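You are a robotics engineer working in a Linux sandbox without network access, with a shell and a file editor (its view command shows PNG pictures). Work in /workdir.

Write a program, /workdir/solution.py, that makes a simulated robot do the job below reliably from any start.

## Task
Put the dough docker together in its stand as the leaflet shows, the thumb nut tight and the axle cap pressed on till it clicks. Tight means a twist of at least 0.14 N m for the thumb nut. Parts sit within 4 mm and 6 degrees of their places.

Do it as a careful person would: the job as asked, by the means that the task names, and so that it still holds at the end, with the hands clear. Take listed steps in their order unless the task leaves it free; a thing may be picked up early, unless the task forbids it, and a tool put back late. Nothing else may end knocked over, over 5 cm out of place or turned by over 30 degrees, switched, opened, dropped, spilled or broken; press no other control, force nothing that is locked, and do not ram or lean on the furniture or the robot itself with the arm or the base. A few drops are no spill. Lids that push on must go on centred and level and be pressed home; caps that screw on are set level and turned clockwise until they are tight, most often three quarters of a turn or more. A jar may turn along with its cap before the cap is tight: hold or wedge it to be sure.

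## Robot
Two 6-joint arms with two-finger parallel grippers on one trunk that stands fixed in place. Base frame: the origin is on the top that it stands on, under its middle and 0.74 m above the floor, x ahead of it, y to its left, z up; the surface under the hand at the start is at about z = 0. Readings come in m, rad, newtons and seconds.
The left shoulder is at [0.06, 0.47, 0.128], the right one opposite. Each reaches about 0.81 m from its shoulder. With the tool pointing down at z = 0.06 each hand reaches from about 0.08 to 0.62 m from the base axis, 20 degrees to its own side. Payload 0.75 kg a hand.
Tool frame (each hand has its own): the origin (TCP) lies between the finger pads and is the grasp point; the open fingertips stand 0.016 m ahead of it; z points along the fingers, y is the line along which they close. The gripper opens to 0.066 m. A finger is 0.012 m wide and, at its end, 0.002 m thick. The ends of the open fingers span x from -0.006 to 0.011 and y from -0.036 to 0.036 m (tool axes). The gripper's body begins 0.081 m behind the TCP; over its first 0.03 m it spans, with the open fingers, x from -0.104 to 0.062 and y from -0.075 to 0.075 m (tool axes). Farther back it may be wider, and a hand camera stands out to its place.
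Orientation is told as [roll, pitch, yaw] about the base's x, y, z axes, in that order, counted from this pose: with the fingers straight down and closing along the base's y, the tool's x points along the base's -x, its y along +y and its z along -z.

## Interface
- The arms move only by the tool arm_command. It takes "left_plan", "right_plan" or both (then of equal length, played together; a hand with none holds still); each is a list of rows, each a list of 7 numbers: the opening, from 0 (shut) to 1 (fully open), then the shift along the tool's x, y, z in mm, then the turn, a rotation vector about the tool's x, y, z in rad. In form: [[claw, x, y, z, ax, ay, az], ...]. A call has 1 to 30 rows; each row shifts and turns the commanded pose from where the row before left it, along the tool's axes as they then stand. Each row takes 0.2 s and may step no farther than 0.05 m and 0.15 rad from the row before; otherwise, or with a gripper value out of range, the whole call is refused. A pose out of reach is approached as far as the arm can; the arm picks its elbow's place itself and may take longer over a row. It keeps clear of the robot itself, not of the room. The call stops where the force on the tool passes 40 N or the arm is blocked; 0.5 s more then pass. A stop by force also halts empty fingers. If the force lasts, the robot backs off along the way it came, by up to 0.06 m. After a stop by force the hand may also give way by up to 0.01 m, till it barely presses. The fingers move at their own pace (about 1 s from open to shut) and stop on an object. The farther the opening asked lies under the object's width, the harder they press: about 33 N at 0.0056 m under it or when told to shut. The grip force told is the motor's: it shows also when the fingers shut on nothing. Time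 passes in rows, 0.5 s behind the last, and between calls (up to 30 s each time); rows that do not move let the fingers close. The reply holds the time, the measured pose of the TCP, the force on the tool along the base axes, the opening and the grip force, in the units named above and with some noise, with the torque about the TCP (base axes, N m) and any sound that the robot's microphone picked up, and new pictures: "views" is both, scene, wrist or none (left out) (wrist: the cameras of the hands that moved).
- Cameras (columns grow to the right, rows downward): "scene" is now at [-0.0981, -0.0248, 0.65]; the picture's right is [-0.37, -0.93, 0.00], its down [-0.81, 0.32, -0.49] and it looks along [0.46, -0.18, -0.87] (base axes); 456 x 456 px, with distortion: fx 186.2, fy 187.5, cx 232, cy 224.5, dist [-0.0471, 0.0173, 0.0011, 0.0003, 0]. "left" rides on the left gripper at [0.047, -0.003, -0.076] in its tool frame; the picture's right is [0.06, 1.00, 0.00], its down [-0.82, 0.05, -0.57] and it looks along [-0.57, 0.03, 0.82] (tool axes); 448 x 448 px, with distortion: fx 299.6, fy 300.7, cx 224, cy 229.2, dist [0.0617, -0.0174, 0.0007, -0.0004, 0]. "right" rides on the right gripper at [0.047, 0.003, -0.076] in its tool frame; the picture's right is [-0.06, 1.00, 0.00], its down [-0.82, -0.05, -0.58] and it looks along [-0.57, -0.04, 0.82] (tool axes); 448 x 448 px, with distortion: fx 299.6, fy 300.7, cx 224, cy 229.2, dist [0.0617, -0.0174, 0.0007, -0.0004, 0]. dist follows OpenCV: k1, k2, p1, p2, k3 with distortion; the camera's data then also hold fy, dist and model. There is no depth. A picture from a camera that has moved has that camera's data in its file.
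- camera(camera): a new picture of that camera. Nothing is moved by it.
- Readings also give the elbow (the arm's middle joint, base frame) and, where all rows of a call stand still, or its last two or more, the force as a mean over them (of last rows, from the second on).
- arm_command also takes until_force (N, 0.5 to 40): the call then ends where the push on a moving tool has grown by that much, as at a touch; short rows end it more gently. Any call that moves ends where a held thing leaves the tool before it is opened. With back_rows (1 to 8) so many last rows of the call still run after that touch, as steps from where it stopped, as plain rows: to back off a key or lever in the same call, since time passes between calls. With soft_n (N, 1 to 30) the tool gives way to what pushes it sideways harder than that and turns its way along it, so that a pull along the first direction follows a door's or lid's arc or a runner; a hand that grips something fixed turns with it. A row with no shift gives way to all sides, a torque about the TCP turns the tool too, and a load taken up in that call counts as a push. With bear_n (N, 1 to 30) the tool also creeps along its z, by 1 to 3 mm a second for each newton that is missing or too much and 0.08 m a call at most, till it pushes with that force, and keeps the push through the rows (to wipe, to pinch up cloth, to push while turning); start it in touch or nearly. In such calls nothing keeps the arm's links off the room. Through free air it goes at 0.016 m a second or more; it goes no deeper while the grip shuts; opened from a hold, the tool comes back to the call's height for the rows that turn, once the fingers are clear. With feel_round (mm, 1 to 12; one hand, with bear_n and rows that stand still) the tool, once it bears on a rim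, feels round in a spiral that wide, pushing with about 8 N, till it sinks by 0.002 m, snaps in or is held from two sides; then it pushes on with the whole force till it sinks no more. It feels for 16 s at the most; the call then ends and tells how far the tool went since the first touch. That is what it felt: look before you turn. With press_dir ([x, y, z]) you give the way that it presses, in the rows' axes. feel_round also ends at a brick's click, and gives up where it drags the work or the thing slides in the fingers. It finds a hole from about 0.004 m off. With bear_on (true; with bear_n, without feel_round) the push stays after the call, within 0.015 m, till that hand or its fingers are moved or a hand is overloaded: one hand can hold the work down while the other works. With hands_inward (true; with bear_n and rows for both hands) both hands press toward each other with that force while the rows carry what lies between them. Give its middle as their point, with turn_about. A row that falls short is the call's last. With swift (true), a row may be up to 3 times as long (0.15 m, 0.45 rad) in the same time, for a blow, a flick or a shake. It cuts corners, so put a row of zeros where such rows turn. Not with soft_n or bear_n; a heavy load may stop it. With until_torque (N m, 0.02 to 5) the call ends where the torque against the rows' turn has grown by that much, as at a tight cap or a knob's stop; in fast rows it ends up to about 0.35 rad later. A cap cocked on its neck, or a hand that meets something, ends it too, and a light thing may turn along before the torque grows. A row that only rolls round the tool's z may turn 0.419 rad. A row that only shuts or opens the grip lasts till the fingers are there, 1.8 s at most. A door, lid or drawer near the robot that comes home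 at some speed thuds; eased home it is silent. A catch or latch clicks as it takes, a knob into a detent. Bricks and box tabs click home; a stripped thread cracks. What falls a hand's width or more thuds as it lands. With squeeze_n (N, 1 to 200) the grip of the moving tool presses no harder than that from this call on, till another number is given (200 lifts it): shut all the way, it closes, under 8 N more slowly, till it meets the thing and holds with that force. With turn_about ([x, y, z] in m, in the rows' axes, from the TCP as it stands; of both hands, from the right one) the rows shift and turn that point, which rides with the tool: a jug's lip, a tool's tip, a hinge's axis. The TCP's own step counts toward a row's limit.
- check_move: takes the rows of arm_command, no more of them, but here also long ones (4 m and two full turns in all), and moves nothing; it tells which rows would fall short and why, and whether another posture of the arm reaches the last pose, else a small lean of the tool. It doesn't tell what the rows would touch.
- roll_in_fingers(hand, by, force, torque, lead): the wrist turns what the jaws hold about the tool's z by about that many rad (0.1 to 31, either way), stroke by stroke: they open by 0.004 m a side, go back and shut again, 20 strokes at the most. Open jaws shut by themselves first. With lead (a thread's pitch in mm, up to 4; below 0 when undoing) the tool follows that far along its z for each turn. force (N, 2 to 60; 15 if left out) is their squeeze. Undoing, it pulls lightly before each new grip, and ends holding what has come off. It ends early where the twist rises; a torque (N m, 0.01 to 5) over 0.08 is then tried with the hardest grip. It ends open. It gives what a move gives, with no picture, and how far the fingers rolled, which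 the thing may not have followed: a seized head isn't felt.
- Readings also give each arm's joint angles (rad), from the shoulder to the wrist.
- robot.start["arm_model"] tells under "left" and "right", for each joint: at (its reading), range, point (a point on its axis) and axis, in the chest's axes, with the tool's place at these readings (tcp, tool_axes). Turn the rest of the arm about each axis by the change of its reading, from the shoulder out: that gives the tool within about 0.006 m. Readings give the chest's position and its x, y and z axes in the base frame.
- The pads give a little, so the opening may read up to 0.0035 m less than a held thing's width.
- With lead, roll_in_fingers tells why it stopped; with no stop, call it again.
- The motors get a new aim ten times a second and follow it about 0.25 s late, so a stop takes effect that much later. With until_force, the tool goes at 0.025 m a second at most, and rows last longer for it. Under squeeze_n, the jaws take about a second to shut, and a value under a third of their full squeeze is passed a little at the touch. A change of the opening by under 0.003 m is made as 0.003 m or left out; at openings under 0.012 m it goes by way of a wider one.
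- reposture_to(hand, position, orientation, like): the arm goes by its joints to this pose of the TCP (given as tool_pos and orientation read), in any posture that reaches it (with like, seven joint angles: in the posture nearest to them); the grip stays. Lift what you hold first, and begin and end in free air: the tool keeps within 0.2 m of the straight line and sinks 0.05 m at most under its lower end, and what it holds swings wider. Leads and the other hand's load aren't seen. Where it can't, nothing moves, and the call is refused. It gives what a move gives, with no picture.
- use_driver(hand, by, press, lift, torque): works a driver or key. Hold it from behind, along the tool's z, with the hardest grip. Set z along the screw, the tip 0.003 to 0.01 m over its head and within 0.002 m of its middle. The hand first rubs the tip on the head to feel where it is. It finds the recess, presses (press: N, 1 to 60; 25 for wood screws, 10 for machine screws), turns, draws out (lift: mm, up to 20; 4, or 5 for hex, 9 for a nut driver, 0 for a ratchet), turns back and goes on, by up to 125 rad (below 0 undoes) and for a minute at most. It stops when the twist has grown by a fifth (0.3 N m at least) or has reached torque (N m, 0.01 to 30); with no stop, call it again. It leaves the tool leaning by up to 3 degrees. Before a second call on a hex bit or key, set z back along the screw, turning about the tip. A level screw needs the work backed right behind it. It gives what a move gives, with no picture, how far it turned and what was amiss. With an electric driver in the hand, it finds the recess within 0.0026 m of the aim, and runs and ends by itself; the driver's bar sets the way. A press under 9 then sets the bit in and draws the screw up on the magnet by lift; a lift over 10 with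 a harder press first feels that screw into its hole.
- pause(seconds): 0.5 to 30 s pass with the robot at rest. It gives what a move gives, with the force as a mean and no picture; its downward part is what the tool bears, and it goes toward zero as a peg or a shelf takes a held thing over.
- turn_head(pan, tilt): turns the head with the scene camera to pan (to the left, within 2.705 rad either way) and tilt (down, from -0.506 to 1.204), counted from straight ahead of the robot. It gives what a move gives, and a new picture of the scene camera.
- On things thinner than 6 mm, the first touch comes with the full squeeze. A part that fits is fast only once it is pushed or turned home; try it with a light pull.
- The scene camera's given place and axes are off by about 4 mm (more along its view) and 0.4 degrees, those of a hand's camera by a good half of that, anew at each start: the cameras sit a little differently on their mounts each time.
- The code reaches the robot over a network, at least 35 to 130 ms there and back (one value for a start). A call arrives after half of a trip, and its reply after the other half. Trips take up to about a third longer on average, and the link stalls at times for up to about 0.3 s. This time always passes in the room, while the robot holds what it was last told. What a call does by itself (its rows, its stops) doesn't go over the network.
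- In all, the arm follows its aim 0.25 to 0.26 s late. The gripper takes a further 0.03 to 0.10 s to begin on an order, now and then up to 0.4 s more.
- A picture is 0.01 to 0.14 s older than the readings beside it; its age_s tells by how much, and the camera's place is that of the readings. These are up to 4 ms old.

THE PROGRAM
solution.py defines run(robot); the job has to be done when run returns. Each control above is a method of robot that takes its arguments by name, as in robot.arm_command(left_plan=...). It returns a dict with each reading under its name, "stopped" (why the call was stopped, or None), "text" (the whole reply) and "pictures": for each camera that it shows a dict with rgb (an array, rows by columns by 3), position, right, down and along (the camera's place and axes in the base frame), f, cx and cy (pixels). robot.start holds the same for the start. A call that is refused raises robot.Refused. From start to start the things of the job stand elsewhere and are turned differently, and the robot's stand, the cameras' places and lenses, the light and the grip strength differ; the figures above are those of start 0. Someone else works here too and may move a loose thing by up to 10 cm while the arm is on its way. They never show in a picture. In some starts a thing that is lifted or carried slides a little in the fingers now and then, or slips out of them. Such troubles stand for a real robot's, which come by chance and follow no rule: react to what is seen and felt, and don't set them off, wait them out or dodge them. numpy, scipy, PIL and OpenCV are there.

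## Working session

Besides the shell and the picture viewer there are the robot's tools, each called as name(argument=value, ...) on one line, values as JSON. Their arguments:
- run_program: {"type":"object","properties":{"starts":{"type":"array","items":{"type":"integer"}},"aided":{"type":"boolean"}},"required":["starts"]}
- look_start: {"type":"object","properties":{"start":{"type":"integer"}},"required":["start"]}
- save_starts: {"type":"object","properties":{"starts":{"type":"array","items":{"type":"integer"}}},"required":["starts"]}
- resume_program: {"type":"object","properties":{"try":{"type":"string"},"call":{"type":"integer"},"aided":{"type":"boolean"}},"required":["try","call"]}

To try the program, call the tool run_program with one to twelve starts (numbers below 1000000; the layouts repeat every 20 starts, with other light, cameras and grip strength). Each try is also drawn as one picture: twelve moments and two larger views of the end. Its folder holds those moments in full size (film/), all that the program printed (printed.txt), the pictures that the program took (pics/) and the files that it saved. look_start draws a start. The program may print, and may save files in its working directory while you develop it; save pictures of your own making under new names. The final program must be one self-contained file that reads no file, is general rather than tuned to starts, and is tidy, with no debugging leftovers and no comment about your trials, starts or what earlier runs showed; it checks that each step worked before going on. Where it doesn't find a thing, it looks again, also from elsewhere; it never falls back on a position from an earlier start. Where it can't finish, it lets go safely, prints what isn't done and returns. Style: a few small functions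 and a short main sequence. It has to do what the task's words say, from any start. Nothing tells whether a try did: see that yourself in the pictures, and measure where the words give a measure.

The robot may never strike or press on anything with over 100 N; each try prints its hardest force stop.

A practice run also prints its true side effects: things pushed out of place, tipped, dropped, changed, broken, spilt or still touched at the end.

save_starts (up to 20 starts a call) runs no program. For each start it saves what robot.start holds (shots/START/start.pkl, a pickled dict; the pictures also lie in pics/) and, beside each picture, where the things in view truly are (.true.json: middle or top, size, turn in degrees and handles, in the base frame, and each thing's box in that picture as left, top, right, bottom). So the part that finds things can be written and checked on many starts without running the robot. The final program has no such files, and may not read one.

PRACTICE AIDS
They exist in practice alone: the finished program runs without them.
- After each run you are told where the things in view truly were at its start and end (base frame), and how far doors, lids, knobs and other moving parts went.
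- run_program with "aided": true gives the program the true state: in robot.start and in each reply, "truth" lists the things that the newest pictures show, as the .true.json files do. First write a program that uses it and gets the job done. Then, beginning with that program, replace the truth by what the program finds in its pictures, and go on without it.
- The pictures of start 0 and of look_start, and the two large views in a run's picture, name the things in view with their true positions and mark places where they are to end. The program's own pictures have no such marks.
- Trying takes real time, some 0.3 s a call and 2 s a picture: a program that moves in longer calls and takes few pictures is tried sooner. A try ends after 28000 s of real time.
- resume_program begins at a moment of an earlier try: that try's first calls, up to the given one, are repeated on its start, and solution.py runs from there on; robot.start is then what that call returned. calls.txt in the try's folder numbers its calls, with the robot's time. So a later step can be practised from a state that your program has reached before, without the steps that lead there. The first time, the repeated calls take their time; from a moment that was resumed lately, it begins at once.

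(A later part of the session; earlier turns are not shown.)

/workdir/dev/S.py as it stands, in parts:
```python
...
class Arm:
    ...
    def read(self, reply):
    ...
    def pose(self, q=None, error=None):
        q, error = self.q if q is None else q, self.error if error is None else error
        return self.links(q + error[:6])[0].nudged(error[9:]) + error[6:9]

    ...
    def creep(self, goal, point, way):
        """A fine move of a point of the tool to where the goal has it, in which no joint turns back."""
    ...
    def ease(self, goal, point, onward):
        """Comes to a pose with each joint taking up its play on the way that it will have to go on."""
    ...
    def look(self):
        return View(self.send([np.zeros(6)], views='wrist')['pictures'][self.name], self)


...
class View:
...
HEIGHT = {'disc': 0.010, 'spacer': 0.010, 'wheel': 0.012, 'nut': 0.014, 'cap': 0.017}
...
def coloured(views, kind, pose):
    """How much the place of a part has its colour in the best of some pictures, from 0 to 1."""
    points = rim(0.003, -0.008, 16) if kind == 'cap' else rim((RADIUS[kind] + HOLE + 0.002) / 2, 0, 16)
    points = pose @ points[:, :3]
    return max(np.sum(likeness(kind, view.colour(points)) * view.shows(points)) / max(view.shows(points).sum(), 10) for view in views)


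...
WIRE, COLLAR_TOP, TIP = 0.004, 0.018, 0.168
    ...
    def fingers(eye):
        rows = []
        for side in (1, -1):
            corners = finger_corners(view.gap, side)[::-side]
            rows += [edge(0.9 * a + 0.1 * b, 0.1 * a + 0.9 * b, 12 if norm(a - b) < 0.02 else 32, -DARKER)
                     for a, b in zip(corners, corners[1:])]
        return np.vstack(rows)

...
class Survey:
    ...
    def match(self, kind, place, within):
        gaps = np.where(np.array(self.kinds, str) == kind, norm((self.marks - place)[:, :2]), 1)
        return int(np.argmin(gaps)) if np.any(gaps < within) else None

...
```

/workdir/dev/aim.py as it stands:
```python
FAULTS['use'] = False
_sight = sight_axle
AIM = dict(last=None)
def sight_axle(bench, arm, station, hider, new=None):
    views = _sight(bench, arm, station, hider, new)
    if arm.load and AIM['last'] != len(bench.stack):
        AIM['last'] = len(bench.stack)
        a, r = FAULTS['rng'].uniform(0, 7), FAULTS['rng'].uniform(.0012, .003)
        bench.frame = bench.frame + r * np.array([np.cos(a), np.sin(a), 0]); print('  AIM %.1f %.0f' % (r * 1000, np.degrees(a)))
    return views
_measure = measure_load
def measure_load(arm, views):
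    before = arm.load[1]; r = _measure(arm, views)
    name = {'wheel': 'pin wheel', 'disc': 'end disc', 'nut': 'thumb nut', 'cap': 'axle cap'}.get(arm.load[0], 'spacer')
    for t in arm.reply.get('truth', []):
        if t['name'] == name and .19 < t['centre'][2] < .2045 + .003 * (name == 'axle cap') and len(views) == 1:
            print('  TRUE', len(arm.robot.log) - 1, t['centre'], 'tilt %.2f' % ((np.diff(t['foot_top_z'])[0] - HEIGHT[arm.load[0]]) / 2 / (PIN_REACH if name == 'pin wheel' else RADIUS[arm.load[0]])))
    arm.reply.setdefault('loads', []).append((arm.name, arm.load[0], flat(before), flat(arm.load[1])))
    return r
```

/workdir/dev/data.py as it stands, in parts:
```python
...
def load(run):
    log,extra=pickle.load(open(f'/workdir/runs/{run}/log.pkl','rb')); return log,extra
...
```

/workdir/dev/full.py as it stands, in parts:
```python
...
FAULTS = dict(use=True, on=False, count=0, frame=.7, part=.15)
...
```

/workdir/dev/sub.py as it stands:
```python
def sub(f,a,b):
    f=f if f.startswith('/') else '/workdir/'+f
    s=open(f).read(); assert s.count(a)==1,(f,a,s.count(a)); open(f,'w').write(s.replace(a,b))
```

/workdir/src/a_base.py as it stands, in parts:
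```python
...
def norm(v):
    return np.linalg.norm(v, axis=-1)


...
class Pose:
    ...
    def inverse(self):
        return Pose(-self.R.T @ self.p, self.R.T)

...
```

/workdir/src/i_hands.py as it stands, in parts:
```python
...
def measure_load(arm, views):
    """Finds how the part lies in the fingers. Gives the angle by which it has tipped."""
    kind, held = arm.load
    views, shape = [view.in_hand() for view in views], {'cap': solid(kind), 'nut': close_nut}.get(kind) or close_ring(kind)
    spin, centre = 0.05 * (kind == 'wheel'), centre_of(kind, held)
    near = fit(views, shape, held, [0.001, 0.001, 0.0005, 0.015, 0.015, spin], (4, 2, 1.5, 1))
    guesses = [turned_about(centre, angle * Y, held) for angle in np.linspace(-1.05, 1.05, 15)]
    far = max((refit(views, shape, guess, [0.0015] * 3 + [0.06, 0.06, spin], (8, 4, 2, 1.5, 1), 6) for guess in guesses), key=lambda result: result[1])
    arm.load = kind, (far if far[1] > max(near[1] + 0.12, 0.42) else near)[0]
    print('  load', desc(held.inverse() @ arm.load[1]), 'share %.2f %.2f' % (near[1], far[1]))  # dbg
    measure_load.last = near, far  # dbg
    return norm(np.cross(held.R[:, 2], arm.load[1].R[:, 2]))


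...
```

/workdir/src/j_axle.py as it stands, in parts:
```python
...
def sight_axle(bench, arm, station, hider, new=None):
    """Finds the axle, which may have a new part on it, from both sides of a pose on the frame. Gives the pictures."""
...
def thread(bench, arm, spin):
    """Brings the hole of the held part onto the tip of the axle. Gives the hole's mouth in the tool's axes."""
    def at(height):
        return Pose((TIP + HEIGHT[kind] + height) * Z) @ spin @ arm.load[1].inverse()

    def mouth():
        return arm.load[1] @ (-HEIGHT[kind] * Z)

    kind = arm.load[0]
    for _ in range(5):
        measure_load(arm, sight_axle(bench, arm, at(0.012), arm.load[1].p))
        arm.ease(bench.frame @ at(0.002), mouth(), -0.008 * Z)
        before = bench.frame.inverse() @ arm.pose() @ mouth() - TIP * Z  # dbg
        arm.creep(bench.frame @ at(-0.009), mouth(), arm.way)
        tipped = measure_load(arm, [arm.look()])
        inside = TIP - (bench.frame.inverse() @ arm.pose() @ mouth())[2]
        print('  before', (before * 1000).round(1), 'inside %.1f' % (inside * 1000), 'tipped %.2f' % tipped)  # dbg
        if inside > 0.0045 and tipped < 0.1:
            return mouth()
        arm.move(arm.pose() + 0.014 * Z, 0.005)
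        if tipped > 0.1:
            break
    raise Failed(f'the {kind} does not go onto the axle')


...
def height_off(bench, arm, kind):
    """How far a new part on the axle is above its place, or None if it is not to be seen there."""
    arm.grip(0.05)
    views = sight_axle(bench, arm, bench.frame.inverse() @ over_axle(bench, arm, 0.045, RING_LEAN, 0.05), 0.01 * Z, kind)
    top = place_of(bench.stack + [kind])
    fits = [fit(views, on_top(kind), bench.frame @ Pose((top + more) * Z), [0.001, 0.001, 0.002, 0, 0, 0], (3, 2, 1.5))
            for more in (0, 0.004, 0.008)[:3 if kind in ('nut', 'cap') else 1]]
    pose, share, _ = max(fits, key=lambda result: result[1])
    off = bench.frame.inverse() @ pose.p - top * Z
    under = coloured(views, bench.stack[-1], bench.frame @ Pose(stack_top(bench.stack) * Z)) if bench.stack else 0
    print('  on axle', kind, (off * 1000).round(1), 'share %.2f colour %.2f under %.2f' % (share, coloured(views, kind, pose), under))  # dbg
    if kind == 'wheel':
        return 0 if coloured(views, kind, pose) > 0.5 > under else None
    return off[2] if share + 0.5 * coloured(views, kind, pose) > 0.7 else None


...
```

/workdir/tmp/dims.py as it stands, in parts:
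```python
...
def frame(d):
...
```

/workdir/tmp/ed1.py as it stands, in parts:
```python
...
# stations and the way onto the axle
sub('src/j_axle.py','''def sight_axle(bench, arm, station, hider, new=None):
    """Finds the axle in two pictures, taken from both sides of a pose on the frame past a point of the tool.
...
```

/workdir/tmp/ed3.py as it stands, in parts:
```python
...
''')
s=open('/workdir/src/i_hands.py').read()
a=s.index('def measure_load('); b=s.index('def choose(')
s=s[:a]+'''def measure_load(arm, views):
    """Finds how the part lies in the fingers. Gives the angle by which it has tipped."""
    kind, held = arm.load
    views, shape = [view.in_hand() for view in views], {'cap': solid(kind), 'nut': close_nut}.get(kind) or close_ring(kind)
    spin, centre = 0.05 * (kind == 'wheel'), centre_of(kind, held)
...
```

View /workdir/tmp/o.png

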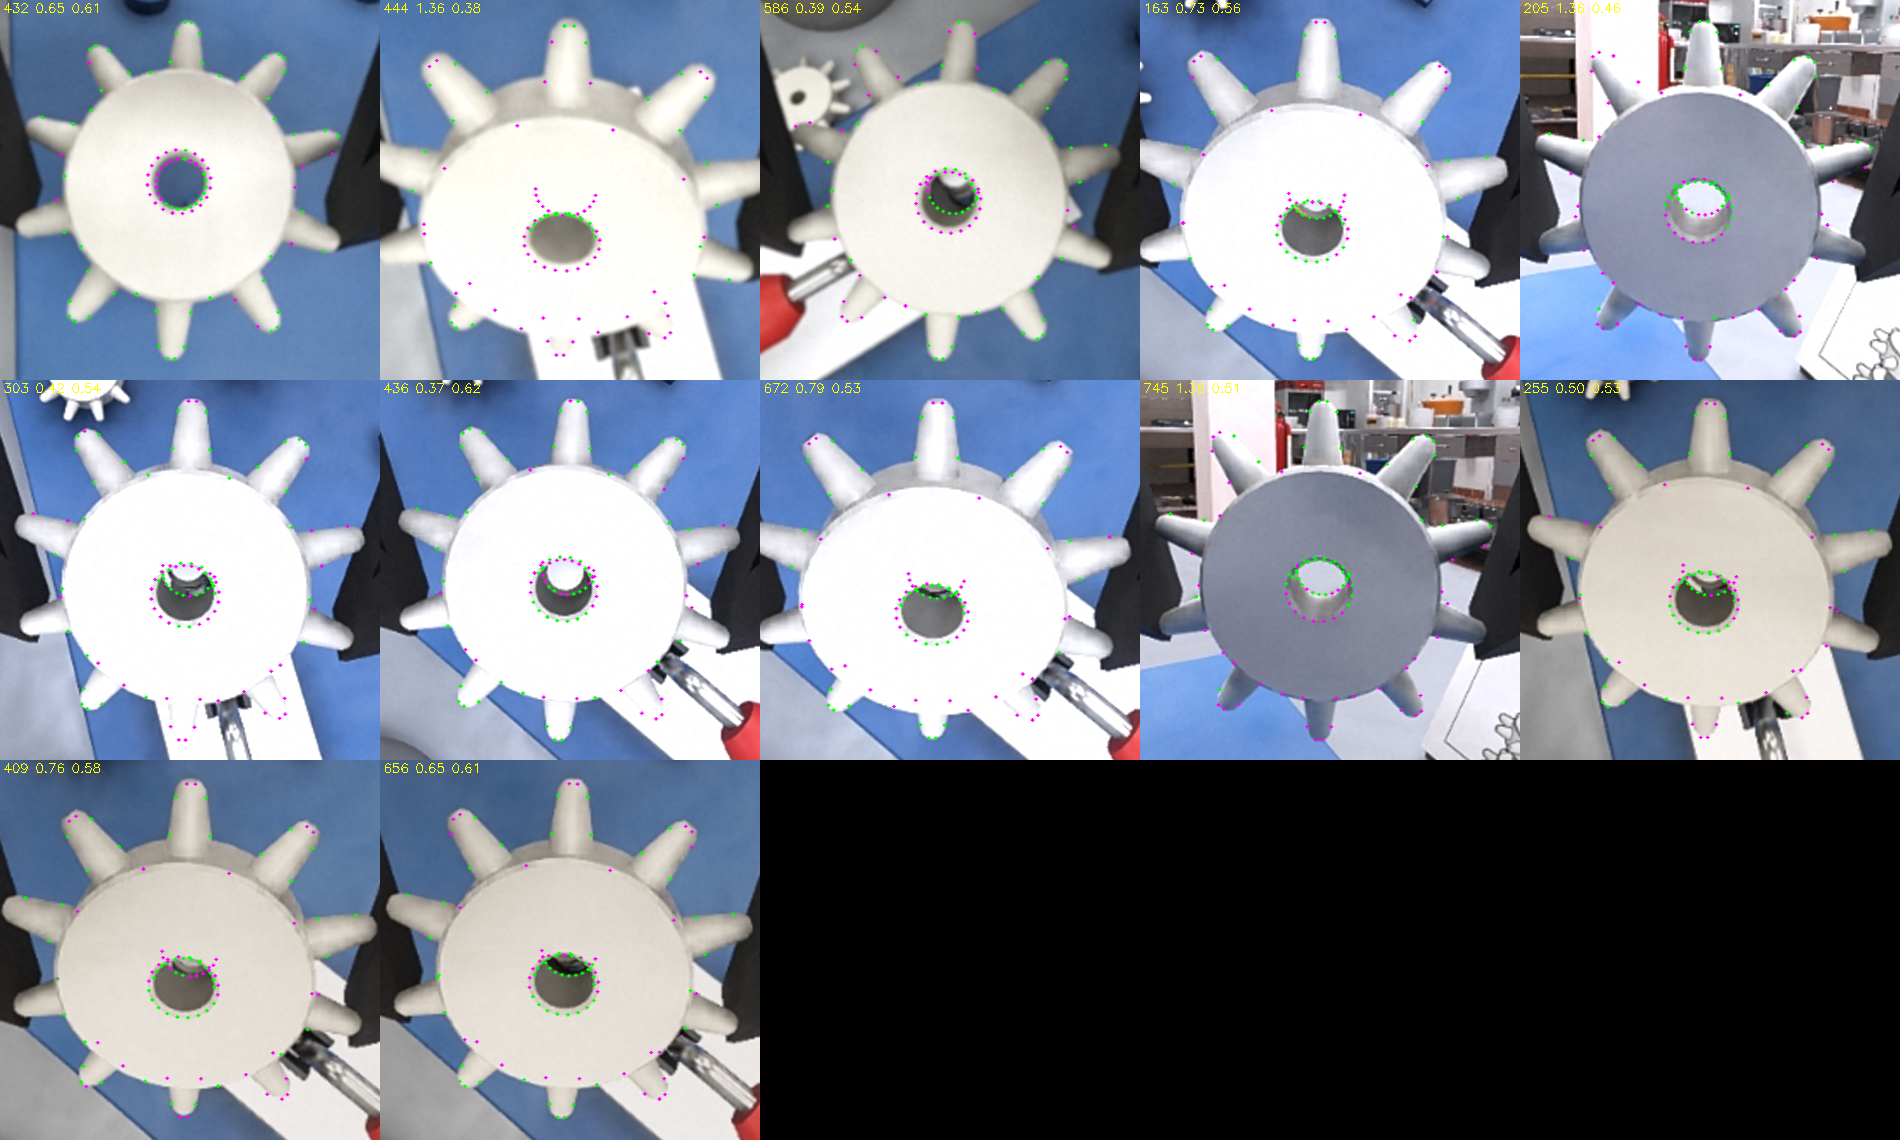

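```bash
cd /workdir && python3 - <<'E'
import sys; sys.path.insert(0,'dev')
from sub import sub
sub('src/i_hands.py',"(far if far[1] > max(near[1] + 0.12, 0.42) else near)[0]","(far if far[1] > near[1] + (0.2 if kind == 'spacer' else 0.12) else near)[0]")
sub('src/i_hands.py','''    """Finds how the part lies in the fingers. Gives the angle by which it has tipped."""''','''    """Finds how the part lies in the fingers, where it may have slid or tipped. Gives its axis in the tool's axes."""''')
sub('src/i_hands.py','''    return norm(np.cross(held.R[:, 2], arm.load[1].R[:, 2]))''','''    return arm.load[1].R[:, 2]''')
sub('src/j_axle.py','''        measure_load(arm, sight_axle(bench, arm, at(0.012), arm.load[1].p))
        arm.ease(bench.frame @ at(0.002), mouth(), -0.008 * Z)
        before = bench.frame.inverse() @ arm.pose() @ mouth() - TIP * Z  # dbg
        arm.creep(bench.frame @ at(-0.009), mouth(), arm.way)
        tipped = measure_load(arm, [arm.look()])
        inside''','''        axis = measure_load(arm, sight_axle(bench, arm, at(0.012), arm.load[1].p))
        arm.ease(bench.frame @ at(0.002), mouth(), -0.008 * Z)
        before = bench.frame.inverse() @ arm.pose() @ mouth() - TIP * Z  # dbg
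        for goal in (at(-0.004), at(-0.009)):
            arm.creep(bench.frame @ goal, mouth(), arm.way)
            tipped = norm(measure_load(arm, [arm.look()]) - axis)
            if tipped > 0.1:
                break
        inside''')
E
grep -n "tipped" runs/029_start*/printed.txt | awk '{t=$NF; if (t>0.02) print}' | cut -c1-120; grep -h "stopped in row.*force" runs/029*/printed.txt | wc -l
```

```text
runs/029_start102/printed.txt:60:  before [-0.4  0.1  2.4] inside 9.6 tipped 0.13
runs/029_start102/printed.txt:92:  before [-1.4 -0.4  1.2] inside 2.9 tipped 0.44
runs/029_start102/printed.txt:137:  before [-0.1  0.   2.9] inside 3.9 tipped 0.52
runs/029_start102/printed.txt:170:  before [-0.4  0.6  1.8] inside 10.5 tipped 0.14
runs/029_start106/printed.txt:68:  before [ 0.7 -0.4  1.6] inside 6.9 tipped 0.31
runs/029_start106/printed.txt:158:  before [0.2 0.3 0.9] inside 1.0 tipped 0.15
runs/029_start106/printed.txt:190:  before [0.7 0.4 1.6] inside 5.7 tipped 0.24
runs/029_start106/printed.txt:280:  before [0.7 1.2 2.4] inside 7.0 tipped 0.45
runs/029_start111/printed.txt:71:  before [-0.2 -0.1  2. ] inside 4.8 tipped 0.47
runs/029_start111/printed.txt:119:  before [ 0.2 -0.2  1.7] inside 4.0 tipped 0.51
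runs/029_start111/printed.txt:205:  before [-0.7  0.4  2.7] inside 3.2 tipped 0.48
runs/029_start115/printed.txt:145:  before [ 0.6  0.2 -0.4] inside 6.3 tipped 0.17
runs/029_start115/printed.txt:177:  before [ 0.5 -0.2  1.2] inside 8.9 tipped 0.20
runs/029_start117/printed.txt:68:  before [ 0.5 -0.8  2.3] inside 5.9 tipped 0.28
runs/029_start117/printed.txt:177:  before [0.  0.7 2.2] inside 0.8 tipped 0.24
runs/029_start117/printed.txt:209:  before [ 0.2  0.1 -1.1] inside 10.7 tipped 0.05
runs/029_start118/printed.txt:37:  before [-0.7 -1.1 -0.3] inside 4.7 tipped 0.53
runs/029_start118/printed.txt:83:  before [ 0.3 -0.8  0.5] inside 2.7 tipped 0.39
runs/029_start118/printed.txt:128:  before [-1.1 -0.5  2.4] inside 6.1 tipped 0.31
runs/029_start118/printed.txt:161:  before [-0.5  0.   1.2] inside 7.3 tipped 0.13
runs/029_start118/printed.txt:191:  before [ 0.4 -0.4  1.4] inside 4.1 tipped 0.56
12
```

```bash
cd /workdir && python3 - <<'E'
import sys; sys.path.insert(0,'dev')
from sub import sub
sub('src/j_axle.py','''        for goal in (at(-0.004), at(-0.009)):
            arm.creep(bench.frame @ goal, mouth(), arm.way)
            tipped = norm(measure_load(arm, [arm.look()]) - axis)
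            if tipped > 0.1:
                break
        inside = TIP - (bench.frame.inverse() @ arm.pose() @ mouth())[2]
        print('  before', (before * 1000).round(1), 'inside %.1f' % (inside * 1000), 'tipped %.2f' % tipped)  # dbg
        if inside > 0.0045 and tipped < 0.1:
''','''        for depth in (0.004, 0.009):
            arm.creep(bench.frame @ at(-min(depth, inside() + 0.0065)), mouth(), arm.way)
            tipped = norm(measure_load(arm, [arm.look()]) - axis)
            print('  before', (before * 1000).round(1), 'depth', depth, 'inside %.1f' % (inside() * 1000), 'tipped %.2f' % tipped)  # dbg
            if tipped > 0.1:
                break
        if inside() > 0.0045 and tipped < 0.1:
''')
sub('src/j_axle.py','''        return arm.load[1] @ (-HEIGHT[kind] * Z)

''','''        return arm.load[1] @ (-HEIGHT[kind] * Z)

    def inside():
        return TIP - (bench.frame.inverse() @ arm.pose() @ mouth())[2]

''')
E
sed -n '243,262p' runs/029_start111/printed.txt | cut -c1-150; sed -n '160,172p' runs/029_start118/printed.txt | cut -c1-150; sed -n '158,172p' runs/029_start106/printed.txt | cut -c1-150;  sed -n '72,84p' runs/029_start111/printed.txt | cut -c1-150
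```

```text
  gap 0.0277
  [774] stopped: stopped in row 5 (right hand): the held thing left the tool; the commanded pose is now the measured 
Trouble: stopped in row 5 (right hand): the held thing left the tool
  tip [2.8 1.1 0.1] 0.96
  on axle nut [ 0.1 -0.7 -0.5] share 0.30 colour 0.85 under 0.91
Trouble: the fingers have missed the nut
  tip [ 2.5  1.  -1.1] 0.95
  on axle nut [-1.  -0.3  0.5] share 0.25 colour 0.87 under 0.94
 locate nut [ 335. -193.   26.] [ 335.9 -194.2   25.4] [0. 0. 0.] share 0.62 colour 1.00 3
 pick nut right lean 0.01 seen 0.01 colour 0.00 [-0. -0.  0.]
Trouble: the nut is not where it was
  tip [ 2.4  1.1 -0.7] 0.88
  on axle nut [ 0.4 -0.9  0.3] share 0.24 colour 0.64 under 0.99
 locate nut [ 322. -107.   26.] [ 322.1 -105.8   25.5] [0. 0. 0.] share 0.62 colour 1.00 3
 pick nut right lean 0.01 seen 0.49 colour 1.00 [ 0.  -0.5 -0.1]
  off [ 0.7 -0.4  1.5]
  gap 0.0283
  load [0.2 0.  0. ] [-0.2  0.1 -0. ] share 0.85 0.85
  tip [2.5 1.3 0.7] 0.94
  AIM 1.9 184
  TRUE 536 [0.172, -0.004, 0.193] tilt 0.00
  before [-0.5  0.   1.2] inside 7.3 tipped 0.13
Trouble: the spacer does not go onto the axle
 put down spacer [ 372.5 -195.4   24.9] [  0.1  -0.1 -90.2]
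  tip [ 0.   2.1 -0.2] 0.82
  on axle spacer [ 0.4 -1.2 -1.5] share 0.14 colour 0.13 under 1.00
Trouble: a spacer is not to be seen
  tip [-0.1  2.5 -0.1] 0.79
  on axle spacer [ 0.2  0.3 -0. ] share 0.19 colour 0.06 under 1.00
 locate spacer [ 372. -194.   22.] [ 372.7 -194.2   23.4] [0. 0. 0.] share 0.77 colour 1.00 3
 pick spacer right lean 0.01 seen 0.76 colour 1.00 [-0.4 -0.4  0.3]
  off [ 0.7  0.4 -0. ]
  gap 0.0208
  before [0.2 0.3 0.9] inside 1.0 tipped 0.15
Trouble: the spacer does not go onto the axle
 put down spacer [ 298.  -100.1   26.1] [ 0.3 -0.4 90.1]
  tip [1.8 0.1 1.1] 0.87
  on axle spacer [-0.6 -0.5 -0.3] share 0.42 colour 0.08 under 0.98
 locate spacer [300. -98.  22.] [298.4 -97.8  23.4] [0. 0. 0.] share 0.74 colour 1.00 3
 pick spacer right lean 0.01 seen 0.05 colour 0.00 [-0.1  0.2 -0. ]
Trouble: the spacer is not where it was
  tip [1.5 0.4 0.1] 0.8
  on axle spacer [ 0.7 -0.2 -1.2] share 0.31 colour 0.08 under 1.00
 locate spacer [242. -61.  22.] [242.6 -61.2  23.8] [0. 0. 0.] share 0.69 colour 1.00 3
 pick spacer right lean 0.48 seen 0.70 colour 0.97 [-0.6 -0.1 -0.1]
  off [1.6 0.9 0.1]
  gap 0.0208
  load [-0.2 -0.1 -2.3] [-0.1 -1.  -0. ] share 0.60 1.00
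Trouble: the wheel does not go onto the axle
 put down wheel [ 291.8 -100.7   32.3] [ 16.2   2.4 -17.5]
  tip [ 1.5  1.  -0.3] 0.74
  on axle wheel [ 0.8  0.3 -0.7] share 0.44 colour 0.91 under 0.91
 locate wheel [290. -96.  24.] [291.3 -94.9  24. ] [  0.    0.  -12.1] share 0.77 colour 1.00 3
 pick wheel right lean 0.01 seen 0.81 colour 1.00 [-0.1  0.  -0.2]
  off [0.3 0.8 1.2]
  gap 0.0479
Trouble: the fingers have missed the wheel
  tip [ 1.4  0.9 -0.1] 0.81
  on axle wheel [0.1 0.3 0.2] share 0.35 colour 0.92 under 0.87
 locate wheel [285. -97.  24.] [283.9 -96.5  24.2] [  0.   0. -11.] share 0.72 colour 1.00 3
 pick wheel right lean 0.01 seen 0.84 colour 1.00 [ 0.1 -0.2 -0.3]
```

```bash
cd /workdir && cat > tmp/b9.py <<'E'
import re,glob,numpy as np
R={}
for f in sorted(glob.glob('/workdir/runs/02[5-9]_start*/printed.txt')):
    L=open(f).read().split('\n')
    for i,l in enumerate(L):
        m=re.match(r'  on axle (\w+) \[(.*?)\] share (\S+) colour (\S+) under (\S+)',l)
        if m:
            prev=[x for x in L[max(0,i-12):i] if not x.startswith(('  tip','  [','   press'))]
            fresh=prev and prev[-1].startswith(('  before','   step'))
            R.setdefault((m.group(1),bool(fresh)),[]).append((float(m.group(3)),float(m.group(4)),float(m.group(5)),f.split('/')[3][-6:],i))
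for k in sorted(R):
    A=R[k]; sc=lambda a:(a[1]-a[2]) if k[0]=='wheel' else a[0]+.5*a[1]
    A.sort(key=sc); X=A[:5] if k[1] else A[-5:]
    print(k,len(A),' '.join('%.2f/%.2f/%.2f@%s:%d'%a for a in X))
E
python3 tmp/b9.py
```

```text
('cap', False) 27 0.16/0.00/1.00@tart49:187 0.16/0.00/1.00@tart50:174 0.16/0.00/0.97@tart50:186 0.16/0.00/1.00@tart50:205 0.19/0.00/0.96@tart50:192
('cap', True) 27 0.62/1.00/0.38@tart73:189 0.62/1.00/0.56@tart94:178 0.66/1.00/0.61@art101:273 0.66/1.00/0.62@art115:301 0.69/1.00/0.56@tart67:188
('disc', False) 2 0.20/0.00/1.00@tart82:130 0.24/0.00/0.00@tart87:35
('disc', True) 72 0.66/0.88/0.06@art111:238 0.61/1.00/0.05@tart54:119 0.66/0.92/0.09@tart50:114 0.64/0.96/0.11@tart66:114 0.65/0.94/0.07@tart90:122
('nut', False) 18 0.25/0.87/0.94@art111:249 0.30/0.85/0.91@art111:246 0.59/1.00/0.65@tart68:157 0.69/1.00/0.50@tart68:162 0.74/1.00/0.58@tart63:137
('nut', True) 62 0.53/1.00/0.81@tart67:177 0.53/1.00/0.46@art100:246 0.56/1.00/0.64@tart68:154 0.56/1.00/0.60@tart83:180 0.60/0.96/0.81@tart73:169
('spacer', False) 19 0.38/0.07/0.94@art102:173 0.38/0.09/0.96@tart67:74 0.39/0.08/0.98@tart64:112 0.40/0.09/0.98@tart64:116 0.42/0.08/0.98@art106:161
('spacer', True) 142 0.46/0.83/0.91@tart61:117 0.45/0.88/0.92@tart84:81 0.50/0.85/0.93@tart66:78 0.50/0.89/0.83@tart65:102 0.45/1.00/0.90@art106:133
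('wheel', False) 56 0.35/0.97/0.85@art118:131 0.29/0.97/0.84@art118:194 0.36/0.98/0.84@art117:214 0.33/1.00/0.81@art111:208 0.78/0.88/0.08@tart73:50
('wheel', True) 175 0.23/1.00/0.89@art117:131 0.81/0.92/0.16@tart49:73 0.70/0.88/0.12@art102:107 0.80/0.94/0.17@tart87:178 0.75/0.89/0.12@tart43:60
```

```bash
cd /workdir && python3 - <<'E'
import sys; sys.path.insert(0,'dev')
from sub import sub
sub('src/j_axle.py',"coloured(views, kind, pose) > 0.7 else None","coloured(views, kind, pose) > (0.88 if kind == 'nut' else 0.7) else None")
sub('dev/aim.py',"        bench.frame = bench.frame + r *","        if FAULTS['rng'].random() < .3: bench.frame = bench.frame + r *")
E
dev/mk.sh dev/log.py dev/full.py dev/aim.py
```

```text
1958 solution.py
```

run_program(starts=[123,128,129,130,134,126,132,120,136,139], aided=true)

```text
start 123: the program ran to its end; ended at 1701 s after 842 calls; force stops 0; side effects: none; picture: runs/030_start123/film.png
truly, at the start (base frame, m): docker frame middle [0.369, -0.104, 0.024], turned -90.0 degrees; end disc middle [0.31, -0.3, 0.025], turned -90.0 degrees; pin wheel middle [0.195, 0.162, 0.026], turned -90.0 degrees; spacer middle [0.185, -0.305, 0.025], turned -90.0 degrees; pin wheel middle [0.195, 0.072, 0.026], turned -90.0 degrees; spacer middle [0.185, -0.368, 0.025], turned -90.0 degrees; pin wheel middle [0.285, 0.162, 0.026], turned -90.0 degrees; spacer middle [0.245, -0.305, 0.025], turned -90.0 degrees; pin wheel middle [0.285, 0.072, 0.026], turned -90.0 degrees; spacer middle [0.245, -0.368, 0.025], turned -90.0 degrees; pin wheel middle [0.365, 0.117, 0.026], turned -90.0 degrees; end disc middle [0.31, -0.372, 0.025], turned -90.0 degrees; thumb nut middle [0.365, -0.287, 0.019], turned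 -83.0 degrees; axle cap middle [0.516, -0.367, 0.009], turned 98.0 degrees; docker stand middle [0.22, -0.13, 0.064], turned -90.0 degrees; docker drying board middle [0.305, -0.1, 0.014], turned -90.0 degrees
truly, at the end (base frame, m): docker frame middle [0.22, -0.144, 0.11], turned -90.0 degrees; end disc middle [0.22, -0.055, 0.16], turned -169.0 degrees; pin wheel middle [0.22, -0.055, 0.062], turned -76.0 degrees; pin wheel middle [0.221, -0.055, 0.105], turned -35.0 degrees; pin wheel middle [0.221, -0.055, 0.084], turned -113.0 degrees; pin wheel middle [0.22, -0.055, 0.127], turned -36.0 degrees; pin wheel middle [0.22, -0.055, 0.149], turned -72.0 degrees; thumb nut middle [0.22, -0.055, 0.174], turned 107.0 degrees; axle cap middle [0.22, -0.055, 0.195], turned -24.0 degrees; docker stand middle [0.22, -0.13, 0.064], turned -90.0 degrees; docker drying board middle [0.305, -0.1, 0.014], turned -90.0 degrees
  load [ 0.  0. -0.] [-0. -0.  0.] share 0.46 0.52
  TRUE 831 [0.219, -0.055, 0.196] tilt 0.06
  before [ 0.  -0.3  2. ] depth 0.009 inside 8.4 tipped 0.00
  [832] heard: snap
   press [-0. -0. -5.] [0.8, 5.1, 14.3] [  4.  -7. -12.  31.  -2.   4.]
  tip [0.  0.4 0. ] 0.74
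  on axle cap [ 0.2 -0.4  0.3] share 0.70 colour 1.00 under 0.58
mark ring13 841 t=1696
mark set_upright 841 t=1696
ALL DONE
                                                                                                                                                                                                                                                                                                                                                                                                                                                                                                                                                                                                                                                                                                                                                                                                                                                                                                                                                                                                                                                                                                                                                                                                                                                                                                                                                                                                                                                                                                                                                                                                                                                                                                                                                                                                                                                                                                                                                                                                                                                                                                                                                                                    .

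start 128: the program ran to its end; ended at 1719 s after 871 calls; force stops 0; side effects: none; picture: runs/030_start128/film.png
truly, at the start (base frame, m): docker frame middle [0.319, -0.054, 0.024], turned -90.0 degrees; end disc middle [0.26, -0.25, 0.025], turned -90.0 degrees; pin wheel middle [0.145, 0.212, 0.026], turned -90.0 degrees; spacer middle [0.135, -0.255, 0.025], turned -90.0 degrees; pin wheel middle [0.145, 0.122, 0.026], turned -90.0 degrees; spacer middle [0.135, -0.318, 0.025], turned -90.0 degrees; pin wheel middle [0.235, 0.212, 0.026], turned -90.0 degrees; spacer middle [0.195, -0.255, 0.025], turned -90.0 degrees; pin wheel middle [0.235, 0.122, 0.026], turned -90.0 degrees; spacer middle [0.195, -0.318, 0.025], turned -90.0 degrees; pin wheel middle [0.315, 0.167, 0.026], turned -90.0 degrees; end disc middle [0.26, -0.322, 0.025], turned -90.0 degrees; thumb nut middle [0.322, -0.231, 0.019], turned -34.0 degrees; axle cap middle [0.365, -0.414, 0.009], turned 178.0 degrees; docker stand middle [0.17, -0.08, 0.064], turned -90.0 degrees
truly, at the end (base frame, m): docker frame middle [0.17, -0.095, 0.11], turned -90.0 degrees; end disc middle [0.171, -0.006, 0.16], turned -162.0 degrees; pin wheel middle [0.17, -0.006, 0.062], turned -71.0 degrees; pin wheel middle [0.17, -0.006, 0.105], turned -72.0 degrees; pin wheel middle [0.17, -0.006, 0.084], turned -107.0 degrees; pin wheel middle [0.17, -0.006, 0.127], turned -72.0 degrees; pin wheel middle [0.17, -0.006, 0.149], turned 73.0 degrees; thumb nut middle [0.171, -0.006, 0.174], turned 36.0 degrees; axle cap middle [0.171, -0.006, 0.195], turned -116.0 degrees; docker stand middle [0.17, -0.08, 0.064], turned -90.0 degrees; docker drying board middle [0.255, -0.05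, 0.014], turned -90.0 degrees
0
  load [0. 0. 0.] [ 0. -0.  0.] share 1.00 1.00
  TRUE 860 [0.17, -0.005, 0.196] tilt -0.00
  before [-0.3  0.   1.3] depth 0.009 inside 7.7 tipped 0.00
  [861] heard: snap
   press [ 0. -0. -5.] [-1.8, -12.6, 5.2] [  0.  -1. -15.   1.   6.   0.]
  tip [-0.4  0.9  0. ] 0.8
  on axle cap [0.3 0.  0.4] share 0.74 colour 1.00 under 0.56
mark ring13 870 t=1714
mark set_upright 870 t=1714
ALL DONE
                                                                                                                                                                                                                                                                                                                                                                                                                                                                                                                                                                                                                                                                                                                                                                                                                                                                                                                                                                                                                                                                                                                                                                                                                                                                                                                                                                                                                                                                                                                                                                                                                                                                                                                                                                                                                                                                                                                                                                                                                                                   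                                                                                                                                 .

start 129: the program ran to its end; ended at 2056 s after 988 calls; force stops 0; side effects: none; picture: runs/030_start129/film.png
truly, at the start (base frame, m): docker frame middle [0.319, -0.054, 0.024], turned -90.0 degrees; end disc middle [0.26, -0.25, 0.025], turned -90.0 degrees; pin wheel middle [0.145, 0.212, 0.026], turned -90.0 degrees; spacer middle [0.135, -0.255, 0.025], turned -90.0 degrees; pin wheel middle [0.145, 0.122, 0.026], turned -90.0 degrees; spacer middle [0.135, -0.318, 0.025], turned -90.0 degrees; pin wheel middle [0.235, 0.212, 0.026], turned -90.0 degrees; spacer middle [0.195, -0.255, 0.025], turned -90.0 degrees; pin wheel middle [0.235, 0.122, 0.026], turned -90.0 degrees; spacer middle [0.195, -0.318, 0.025], turned -90.0 degrees; pin wheel middle [0.315, 0.167, 0.026], turned -90.0 degrees; end disc middle [0.26, -0.322, 0.025], turned -90.0 degrees; thumb nut middle [0.394, -0.265, 0.019], turned -68.0 degrees; axle cap middle [0.349, -0.395, 0.009], turned 161.0 degrees
truly, at the end (base frame, m): docker frame middle [0.17, -0.093, 0.11], turned -91.0 degrees; end disc middle [0.171, -0.003, 0.16], turned -161.0 degrees; pin wheel middle [0.17, -0.003, 0.062], turned 180.0 degrees; pin wheel middle [0.171, -0.003, 0.105], turned -70.0 degrees; pin wheel middle [0.17, -0.003, 0.084], turned -108.0 degrees; pin wheel middle [0.171, -0.003, 0.127], turned -70.0 degrees; pin wheel middle [0.171, -0.003, 0.149], turned -179.0 degrees; thumb nut middle [0.171, -0.004, 0.174], turned -66.0 degrees; axle cap middle [0.171, -0.004, 0.195], turned 166.0 degrees; docker stand middle [0.17,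 -0.08, 0.064], turned -90.0 degrees; docker drying board middle [0.255, -0.05, 0.014], turned -90.0 degrees
0. -0.  0.] share 0.46 0.55
  TRUE 953 [0.173, -0.005, 0.196] tilt 0.06
  before [-0.1  0.2 -0.4] depth 0.009 inside 7.4 tipped 0.00
  [954] heard: snap
   press [-0. -0. -5.] [5.4, -5.9, 16.2] [ -2. -11.  -4. -28.  -2.  -2.]
  tip [4.5 0.9 0. ] 0.69
  on axle cap [0.  0.1 1.3] share 0.65 colour 1.00 under 0.50
mark ring13 963 t=2000
  tip [0.4 1.4 0. ] 0.76
mark set_upright 986 t=2046
ALL DONE
                                                                                                                                                                                                                                                                                                                                                                                                                                                                                                                                                                                                                                                                                                                                                                                                                                                                                                                                                                                                                                                                                                                                                                                                                                                                                                                                                                                                                                                                                                                                                                                                                                                                                                                                                                                                                                                                                                                                                                     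                                                                                                                                                                                                               .

start 130: the program ran to its end; ended at 1866 s after 972 calls; force stops 0; side effects: none; picture: runs/030_start130/film.png
truly, at the start (base frame, m): docker frame middle [0.319, -0.054, 0.024], turned -90.0 degrees; end disc middle [0.26, -0.25, 0.025], turned -90.0 degrees; pin wheel middle [0.145, 0.212, 0.026], turned -90.0 degrees; spacer middle [0.135, -0.255, 0.025], turned -90.0 degrees; pin wheel middle [0.145, 0.122, 0.026], turned -90.0 degrees; spacer middle [0.135, -0.318, 0.025], turned -90.0 degrees; pin wheel middle [0.235, 0.212, 0.026], turned -90.0 degrees; spacer middle [0.195, -0.255, 0.025], turned -90.0 degrees; pin wheel middle [0.235, 0.122, 0.026], turned -90.0 degrees; spacer middle [0.195, -0.318, 0.025], turned -90.0 degrees; pin wheel middle [0.315, 0.167, 0.026], turned -90.0 degrees; end disc middle [0.26, -0.322, 0.025], turned -90.0 degrees; thumb nut middle [0.338, -0.266, 0.019], turned -46.0 degrees; axle cap middle [0.44, -0.217, 0.01], turned -21.0 degrees; docker stand middle [0.17, -0.08, 0.064], turned -90.0 degrees; docker drying board middle [0.255, -0.05, 0.014], turned -90.0 degrees
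truly, at the end (base frame, m): docker frame middle [0.169, -0.094, 0.11], turned -90.0 degrees; end disc middle [0.168, -0.005, 0.16], turned -163.0 degrees; pin wheel middle [0.17, -0.005, 0.062], turned -34.0 degrees; pin wheel middle [0.169, -0.005, 0.105], turned -70.0 degrees; pin wheel middle [0.17, -0.005, 0.084], turned -104.0 degrees; pin wheel middle [0.169, -0.005, 0.127], turned -70.0 degrees; pin wheel middle [0.168, -0.005, 0.149], turned -106.0 degrees; thumb nut middle [0.168, -0.005, 0.174], turned -11.0 degrees; axle cap middle [0.168, -0.005, 0.195], turned -155.0 degrees; docker stand middle [0.17, -0.08, 0.064], turned -90.0 degrees; docker drying board middle [0.255, -0.05, 0.014], turned -90.0 degrees
. -0.  0.] share 0.50 0.50
  TRUE 939 [0.171, -0.004, 0.196] tilt 0.06
  before [-0.2 -0.3  3.4] depth 0.009 inside 8.9 tipped 0.00
  [940] heard: snap
   press [-0. -0. -5.] [-0.9, -1.0, 14.0] [ -2. -12.  -7. -37.  -1.  -1.]
  tip [4.5 0.9 0. ] 0.76
  on axle cap [0.1 0.4 0.3] share 0.64 colour 1.00 under 0.58
mark ring13 949 t=1821
  tip [0.  0.9 0. ] 0.78
mark set_upright 971 t=1861
ALL DONE
                                                                                                                                                                                                                                                                                                                                                                                                                                                                                                                                                                                                                                                                                                                                                                                                                                                                                                                                                                                                                                                                                                                                                                                                                                                                                                                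                                                                                                                                                                                                                                                                                                                                                                                                                                                                                                                                                                                                                                                                                                                                                                                                                                                                    .

start 134: the program ran to its end; ended at 2035 s after 1024 calls; force stops 0; side effects: none; picture: runs/030_start134/film.png
truly, at the start (base frame, m): docker frame middle [0.369, -0.104, 0.024], turned -90.0 degrees; end disc middle [0.31, -0.3, 0.025], turned -90.0 degrees; pin wheel middle [0.195, 0.162, 0.026], turned -90.0 degrees; spacer middle [0.185, -0.305, 0.025], turned -90.0 degrees; pin wheel middle [0.195, 0.072, 0.026], turned -90.0 degrees; spacer middle [0.185, -0.368, 0.025], turned -90.0 degrees; pin wheel middle [0.285, 0.162, 0.026], turned -90.0 degrees; spacer middle [0.245, -0.305, 0.025], turned -90.0 degrees; pin wheel middle [0.285, 0.072, 0.026], turned -90.0 degrees; spacer middle [0.245, -0.368, 0.025], turned -90.0 degrees; pin wheel middle [0.365, 0.117, 0.026], turned -90.0 degrees; end disc middle [0.31, -0.372, 0.025], turned -90.0 degrees; thumb nut middle [0.394, -0.234, 0.019], turned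 41.0 degrees; axle cap middle [0.325, -0.429, 0.009], turned 3.0 degrees; docker stand middle [0.22, -0.13, 0.064], turned -90.0 degrees
truly, at the end (base frame, m): docker frame middle [0.219, -0.143, 0.11], turned -90.0 degrees; end disc middle [0.217, -0.054, 0.16], turned -163.0 degrees; pin wheel middle [0.219, -0.054, 0.062], turned 72.0 degrees; pin wheel middle [0.219, -0.054, 0.105], turned -108.0 degrees; pin wheel middle [0.219, -0.054, 0.084], turned -110.0 degrees; pin wheel middle [0.218, -0.054, 0.127], turned -36.0 degrees; pin wheel middle [0.217, -0.054, 0.149], turned 179.0 degrees; thumb nut middle [0.217, -0.054, 0.174], turned 71.0 degrees; axle cap middle [0.217, -0.054, 0.195], turned -145.0 degrees; docker stand middle [0.22, -0.13, 0.064], turned -90.0 degrees; docker drying board middle [0.305, -0.1, 0.014], turned -90.0 degrees
 [-0. -0.  0.] [-0.  0. -0.] share 0.64 0.64
  TRUE 1013 [0.22, -0.053, 0.196] tilt 0.06
  before [-0.9 -0.   1.9] depth 0.009 inside 8.9 tipped 0.00
  [1014] heard: snap
   press [-0. -0. -5.] [0.4, 2.3, 10.1] [  5.  -9.  -8. -25.  -3.  -3.]
  tip [-1.4  1.8  0. ] 0.73
  on axle cap [-0.4 -0.7  0.3] share 0.62 colour 1.00 under 0.57
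mark ring13 1022 t=2026
mark set_upright 1022 t=2026
ALL DONE
                                                                                                                                                                                                                                                                                                                                                                                                                                                                                                                                                                                                                                                                                                                                                                                                                                                                                                                                                                                                                                                                                                                                                                                                                                                                                                                                                                                                                                                                                                                                                                                                                                                                                                                                                                                                                                                                                                                                                                                                                                                                                                                                                                                    .

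start 126: the program ran to its end; ended at 2258 s after 1088 calls; force stops 0; side effects: none; picture: runs/030_start126/film.png
truly, at the start (base frame, m): docker frame middle [0.319, -0.054, 0.024], turned -90.0 degrees; end disc middle [0.26, -0.25, 0.025], turned -90.0 degrees; pin wheel middle [0.145, 0.212, 0.026], turned -90.0 degrees; spacer middle [0.135, -0.255, 0.025], turned -90.0 degrees; pin wheel middle [0.145, 0.122, 0.026], turned -90.0 degrees; spacer middle [0.135, -0.318, 0.025], turned -90.0 degrees; pin wheel middle [0.235, 0.212, 0.026], turned -90.0 degrees; spacer middle [0.195, -0.255, 0.025], turned -90.0 degrees; pin wheel middle [0.235, 0.122, 0.026], turned -90.0 degrees; spacer middle [0.195, -0.318, 0.025], turned -90.0 degrees; pin wheel middle [0.315, 0.167, 0.026], turned -90.0 degrees; end disc middle [0.26, -0.322, 0.025], turned -90.0 degrees; thumb nut middle [0.335, -0.184, 0.019], turned -32.0 degrees; axle cap middle [0.445, -0.267, 0.01], turned -164.0 degrees; docker stand middle [0.17, -0.08, 0.064], turned -90.0 degrees; docker drying board middle [0.255, -0.05, 0.014], turned -90.0 degrees
truly, at the end (base frame, m): docker frame middle [0.171, -0.093, 0.11], turned -91.0 degrees; end disc middle [0.172, -0.004, 0.16], turned -162.0 degrees; pin wheel middle [0.171, -0.003, 0.062], turned -75.0 degrees; pin wheel middle [0.171, -0.004, 0.105], turned -70.0 degrees; pin wheel middle [0.172, -0.004, 0.084], turned -1.0 degrees; pin wheel middle [0.172, -0.004, 0.127], turned 144.0 degrees; pin wheel middle [0.172, -0.004, 0.149], turned 72.0 degrees; thumb nut middle [0.173, -0.004, 0.174], turned 10.0 degrees; axle cap middle [0.173, -0.004, 0.195], turned -141.0 degrees; docker stand middle [0.17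, -0.08, 0.064], turned -90.0 degrees; docker drying board middle [0.255, -0.05, 0.014], turned -90.0 degrees
 load [0.  0.1 0. ] [ 0.  0. -0.] share 1.00 1.00
  TRUE 1077 [0.172, -0.004, 0.196] tilt 0.06
  before [-0.4 -0.1  3.2] depth 0.009 inside 6.4 tipped 0.00
  [1078] heard: snap
   press [-0.  0. -5.] [1.3, 1.7, 15.0] [ 1. -7. -4.  2. -3.  1.]
  tip [ 2.7 -0.5  0. ] 0.76
  on axle cap [ 0.5 -0.5  1. ] share 0.69 colour 1.00 under 0.56
mark ring13 1087 t=2254
mark set_upright 1087 t=2254
ALL DONE
                                                                                                                                                                                                                                                                                                                                                                                                                                                                                                                                                                                                                                                                                                                                                                                                                                                                                                                                                                                                                                                                                                                                                                                                                                                                                                                                                                                                                                                                                                                                                                                                                                                                                                                                                                                                                                                                                                                                                                    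                                                                                                                                                                                                                .

start 132: the program ran to its end; ended at 1531 s after 796 calls; force stops 0; side effects: none; picture: runs/030_start132/film.png
truly, at the start (base frame, m): docker frame middle [0.369, -0.054, 0.024], turned -90.0 degrees; end disc middle [0.31, -0.25, 0.025], turned -90.0 degrees; pin wheel middle [0.195, 0.212, 0.026], turned -90.0 degrees; spacer middle [0.185, -0.255, 0.025], turned -90.0 degrees; pin wheel middle [0.195, 0.122, 0.026], turned -90.0 degrees; spacer middle [0.185, -0.318, 0.025], turned -90.0 degrees; pin wheel middle [0.285, 0.212, 0.026], turned -90.0 degrees; spacer middle [0.245, -0.255, 0.025], turned -90.0 degrees; pin wheel middle [0.285, 0.122, 0.026], turned -90.0 degrees; spacer middle [0.245, -0.318, 0.025], turned -90.0 degrees; pin wheel middle [0.365, 0.167, 0.026], turned -90.0 degrees; end disc middle [0.31, -0.322, 0.025], turned -90.0 degrees; thumb nut middle [0.369, -0.22, 0.019], turned -144.0 degrees; axle cap middle [0.416, -0.327, 0.021], turned 45.0 degrees; docker stand middle [0.22, -0.08, 0.064], turned -90.0 degrees
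truly, at the end (base frame, m): docker frame middle [0.219, -0.094, 0.11], turned -90.0 degrees; end disc middle [0.22, -0.004, 0.16], turned -162.0 degrees; pin wheel middle [0.219, -0.005, 0.062], turned -36.0 degrees; pin wheel middle [0.22, -0.004, 0.105], turned -72.0 degrees; pin wheel middle [0.219, -0.005, 0.084], turned -107.0 degrees; pin wheel middle [0.22, -0.005, 0.127], turned -73.0 degrees; pin wheel middle [0.22, -0.005, 0.149], turned 178.0 degrees; thumb nut middle [0.22, -0.005, 0.174], turned -73.0 degrees; axle cap middle [0.22, -0.005, 0.195], turned 9.0 degrees; docker stand middle [0.22, -0.08, 0.064], turned -90.0 degrees; docker drying board middle [0.305, -0.05, 0.014], turned -90.0 degrees
oad [-0.  -0.   0.1] [ 0.   0.1 -0. ] share 1.00 1.00
  TRUE 785 [0.222, -0.004, 0.197] tilt -0.00
  before [-0.1 -0.3  1.4] depth 0.009 inside 7.3 tipped 0.00
  [786] heard: snap
   press [-0. -0. -5.] [1.7, 1.9, 13.0] [ 2. -8.  1.  1. -5.  2.]
  tip [ 0.5 -0.4  0. ] 0.7
  on axle cap [ 0.2 -0.3  1.6] share 0.68 colour 1.00 under 0.56
mark ring13 795 t=1527
mark set_upright 795 t=1527
ALL DONE
                                                                                                                                                                                                                                                                                                                                                                                                                                                                                                                                                                                                                                                                                                                                                                                                                                                                                                                                                                                                                                                                                                                                                                                                                                                                                                                        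                                                                                                                                                                                                                                                                                                                                                                                                                                                                                                                                                                                                                                                                                                                                                                                                                                                            .

start 120: the program ran to its end; ended at 1625 s after 774 calls; force stops 0; side effects: none; picture: runs/030_start120/film.png
truly, at the start (base frame, m): docker frame middle [0.369, -0.104, 0.024], turned -90.0 degrees; end disc middle [0.31, -0.3, 0.025], turned -90.0 degrees; pin wheel middle [0.195, 0.162, 0.026], turned -90.0 degrees; spacer middle [0.185, -0.305, 0.025], turned -90.0 degrees; pin wheel middle [0.195, 0.072, 0.026], turned -90.0 degrees; spacer middle [0.185, -0.368, 0.025], turned -90.0 degrees; pin wheel middle [0.285, 0.162, 0.026], turned -90.0 degrees; spacer middle [0.245, -0.305, 0.025], turned -90.0 degrees; pin wheel middle [0.285, 0.072, 0.026], turned -90.0 degrees; spacer middle [0.245, -0.368, 0.025], turned -90.0 degrees; pin wheel middle [0.365, 0.117, 0.026], turned -90.0 degrees; end disc middle [0.31, -0.372, 0.025], turned -90.0 degrees; thumb nut middle [0.453, -0.254, 0.019], turned 156.0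 degrees; axle cap middle [0.453, -0.367, 0.021], turned 170.0 degrees; docker stand middle [0.22, -0.13, 0.064], turned -90.0 degrees; dough docker leaflet middle [0.594, -0.097, 0.133], turned -89.0 degrees
truly, at the end (base frame, m): docker frame middle [0.22, -0.143, 0.11], turned -90.0 degrees; end disc middle [0.22, -0.054, 0.16], turned -162.0 degrees; pin wheel middle [0.22, -0.054, 0.062], turned -70.0 degrees; pin wheel middle [0.22, -0.053, 0.105], turned -36.0 degrees; pin wheel middle [0.22, -0.054, 0.084], turned -107.0 degrees; pin wheel middle [0.22, -0.054, 0.127], turned -37.0 degrees; pin wheel middle [0.22, -0.054, 0.149], turned 179.0 degrees; thumb nut middle [0.22, -0.054, 0.174], turned -18.0 degrees; axle cap middle [0.22, -0.054, 0.195], turned -154.0 degrees; docker stand middle [0.22, -0.13, 0.064], turned -90.0 degrees; docker drying board middle [0.305, -0.1, 0.014], turned -90.0 degrees
1 -0.  -0. ] share 1.00 1.00
  TRUE 741 [0.22, -0.053, 0.199] tilt -0.00
  before [ 0.5 -0.9  2.1] depth 0.009 inside 5.2 tipped 0.00
  [742] heard: snap
   press [-0. -0. -5.] [1.9, 4.5, 15.7] [ 0. -1. -2. -0. -7. -3.]
  tip [-0.   3.1  0. ] 0.75
  on axle cap [-0.5 -0.3 -0.5] share 0.64 colour 1.00 under 0.59
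mark ring13 751 t=1579
  tip [0.4 2.7 0. ] 0.76
mark set_upright 772 t=1617
ALL DONE
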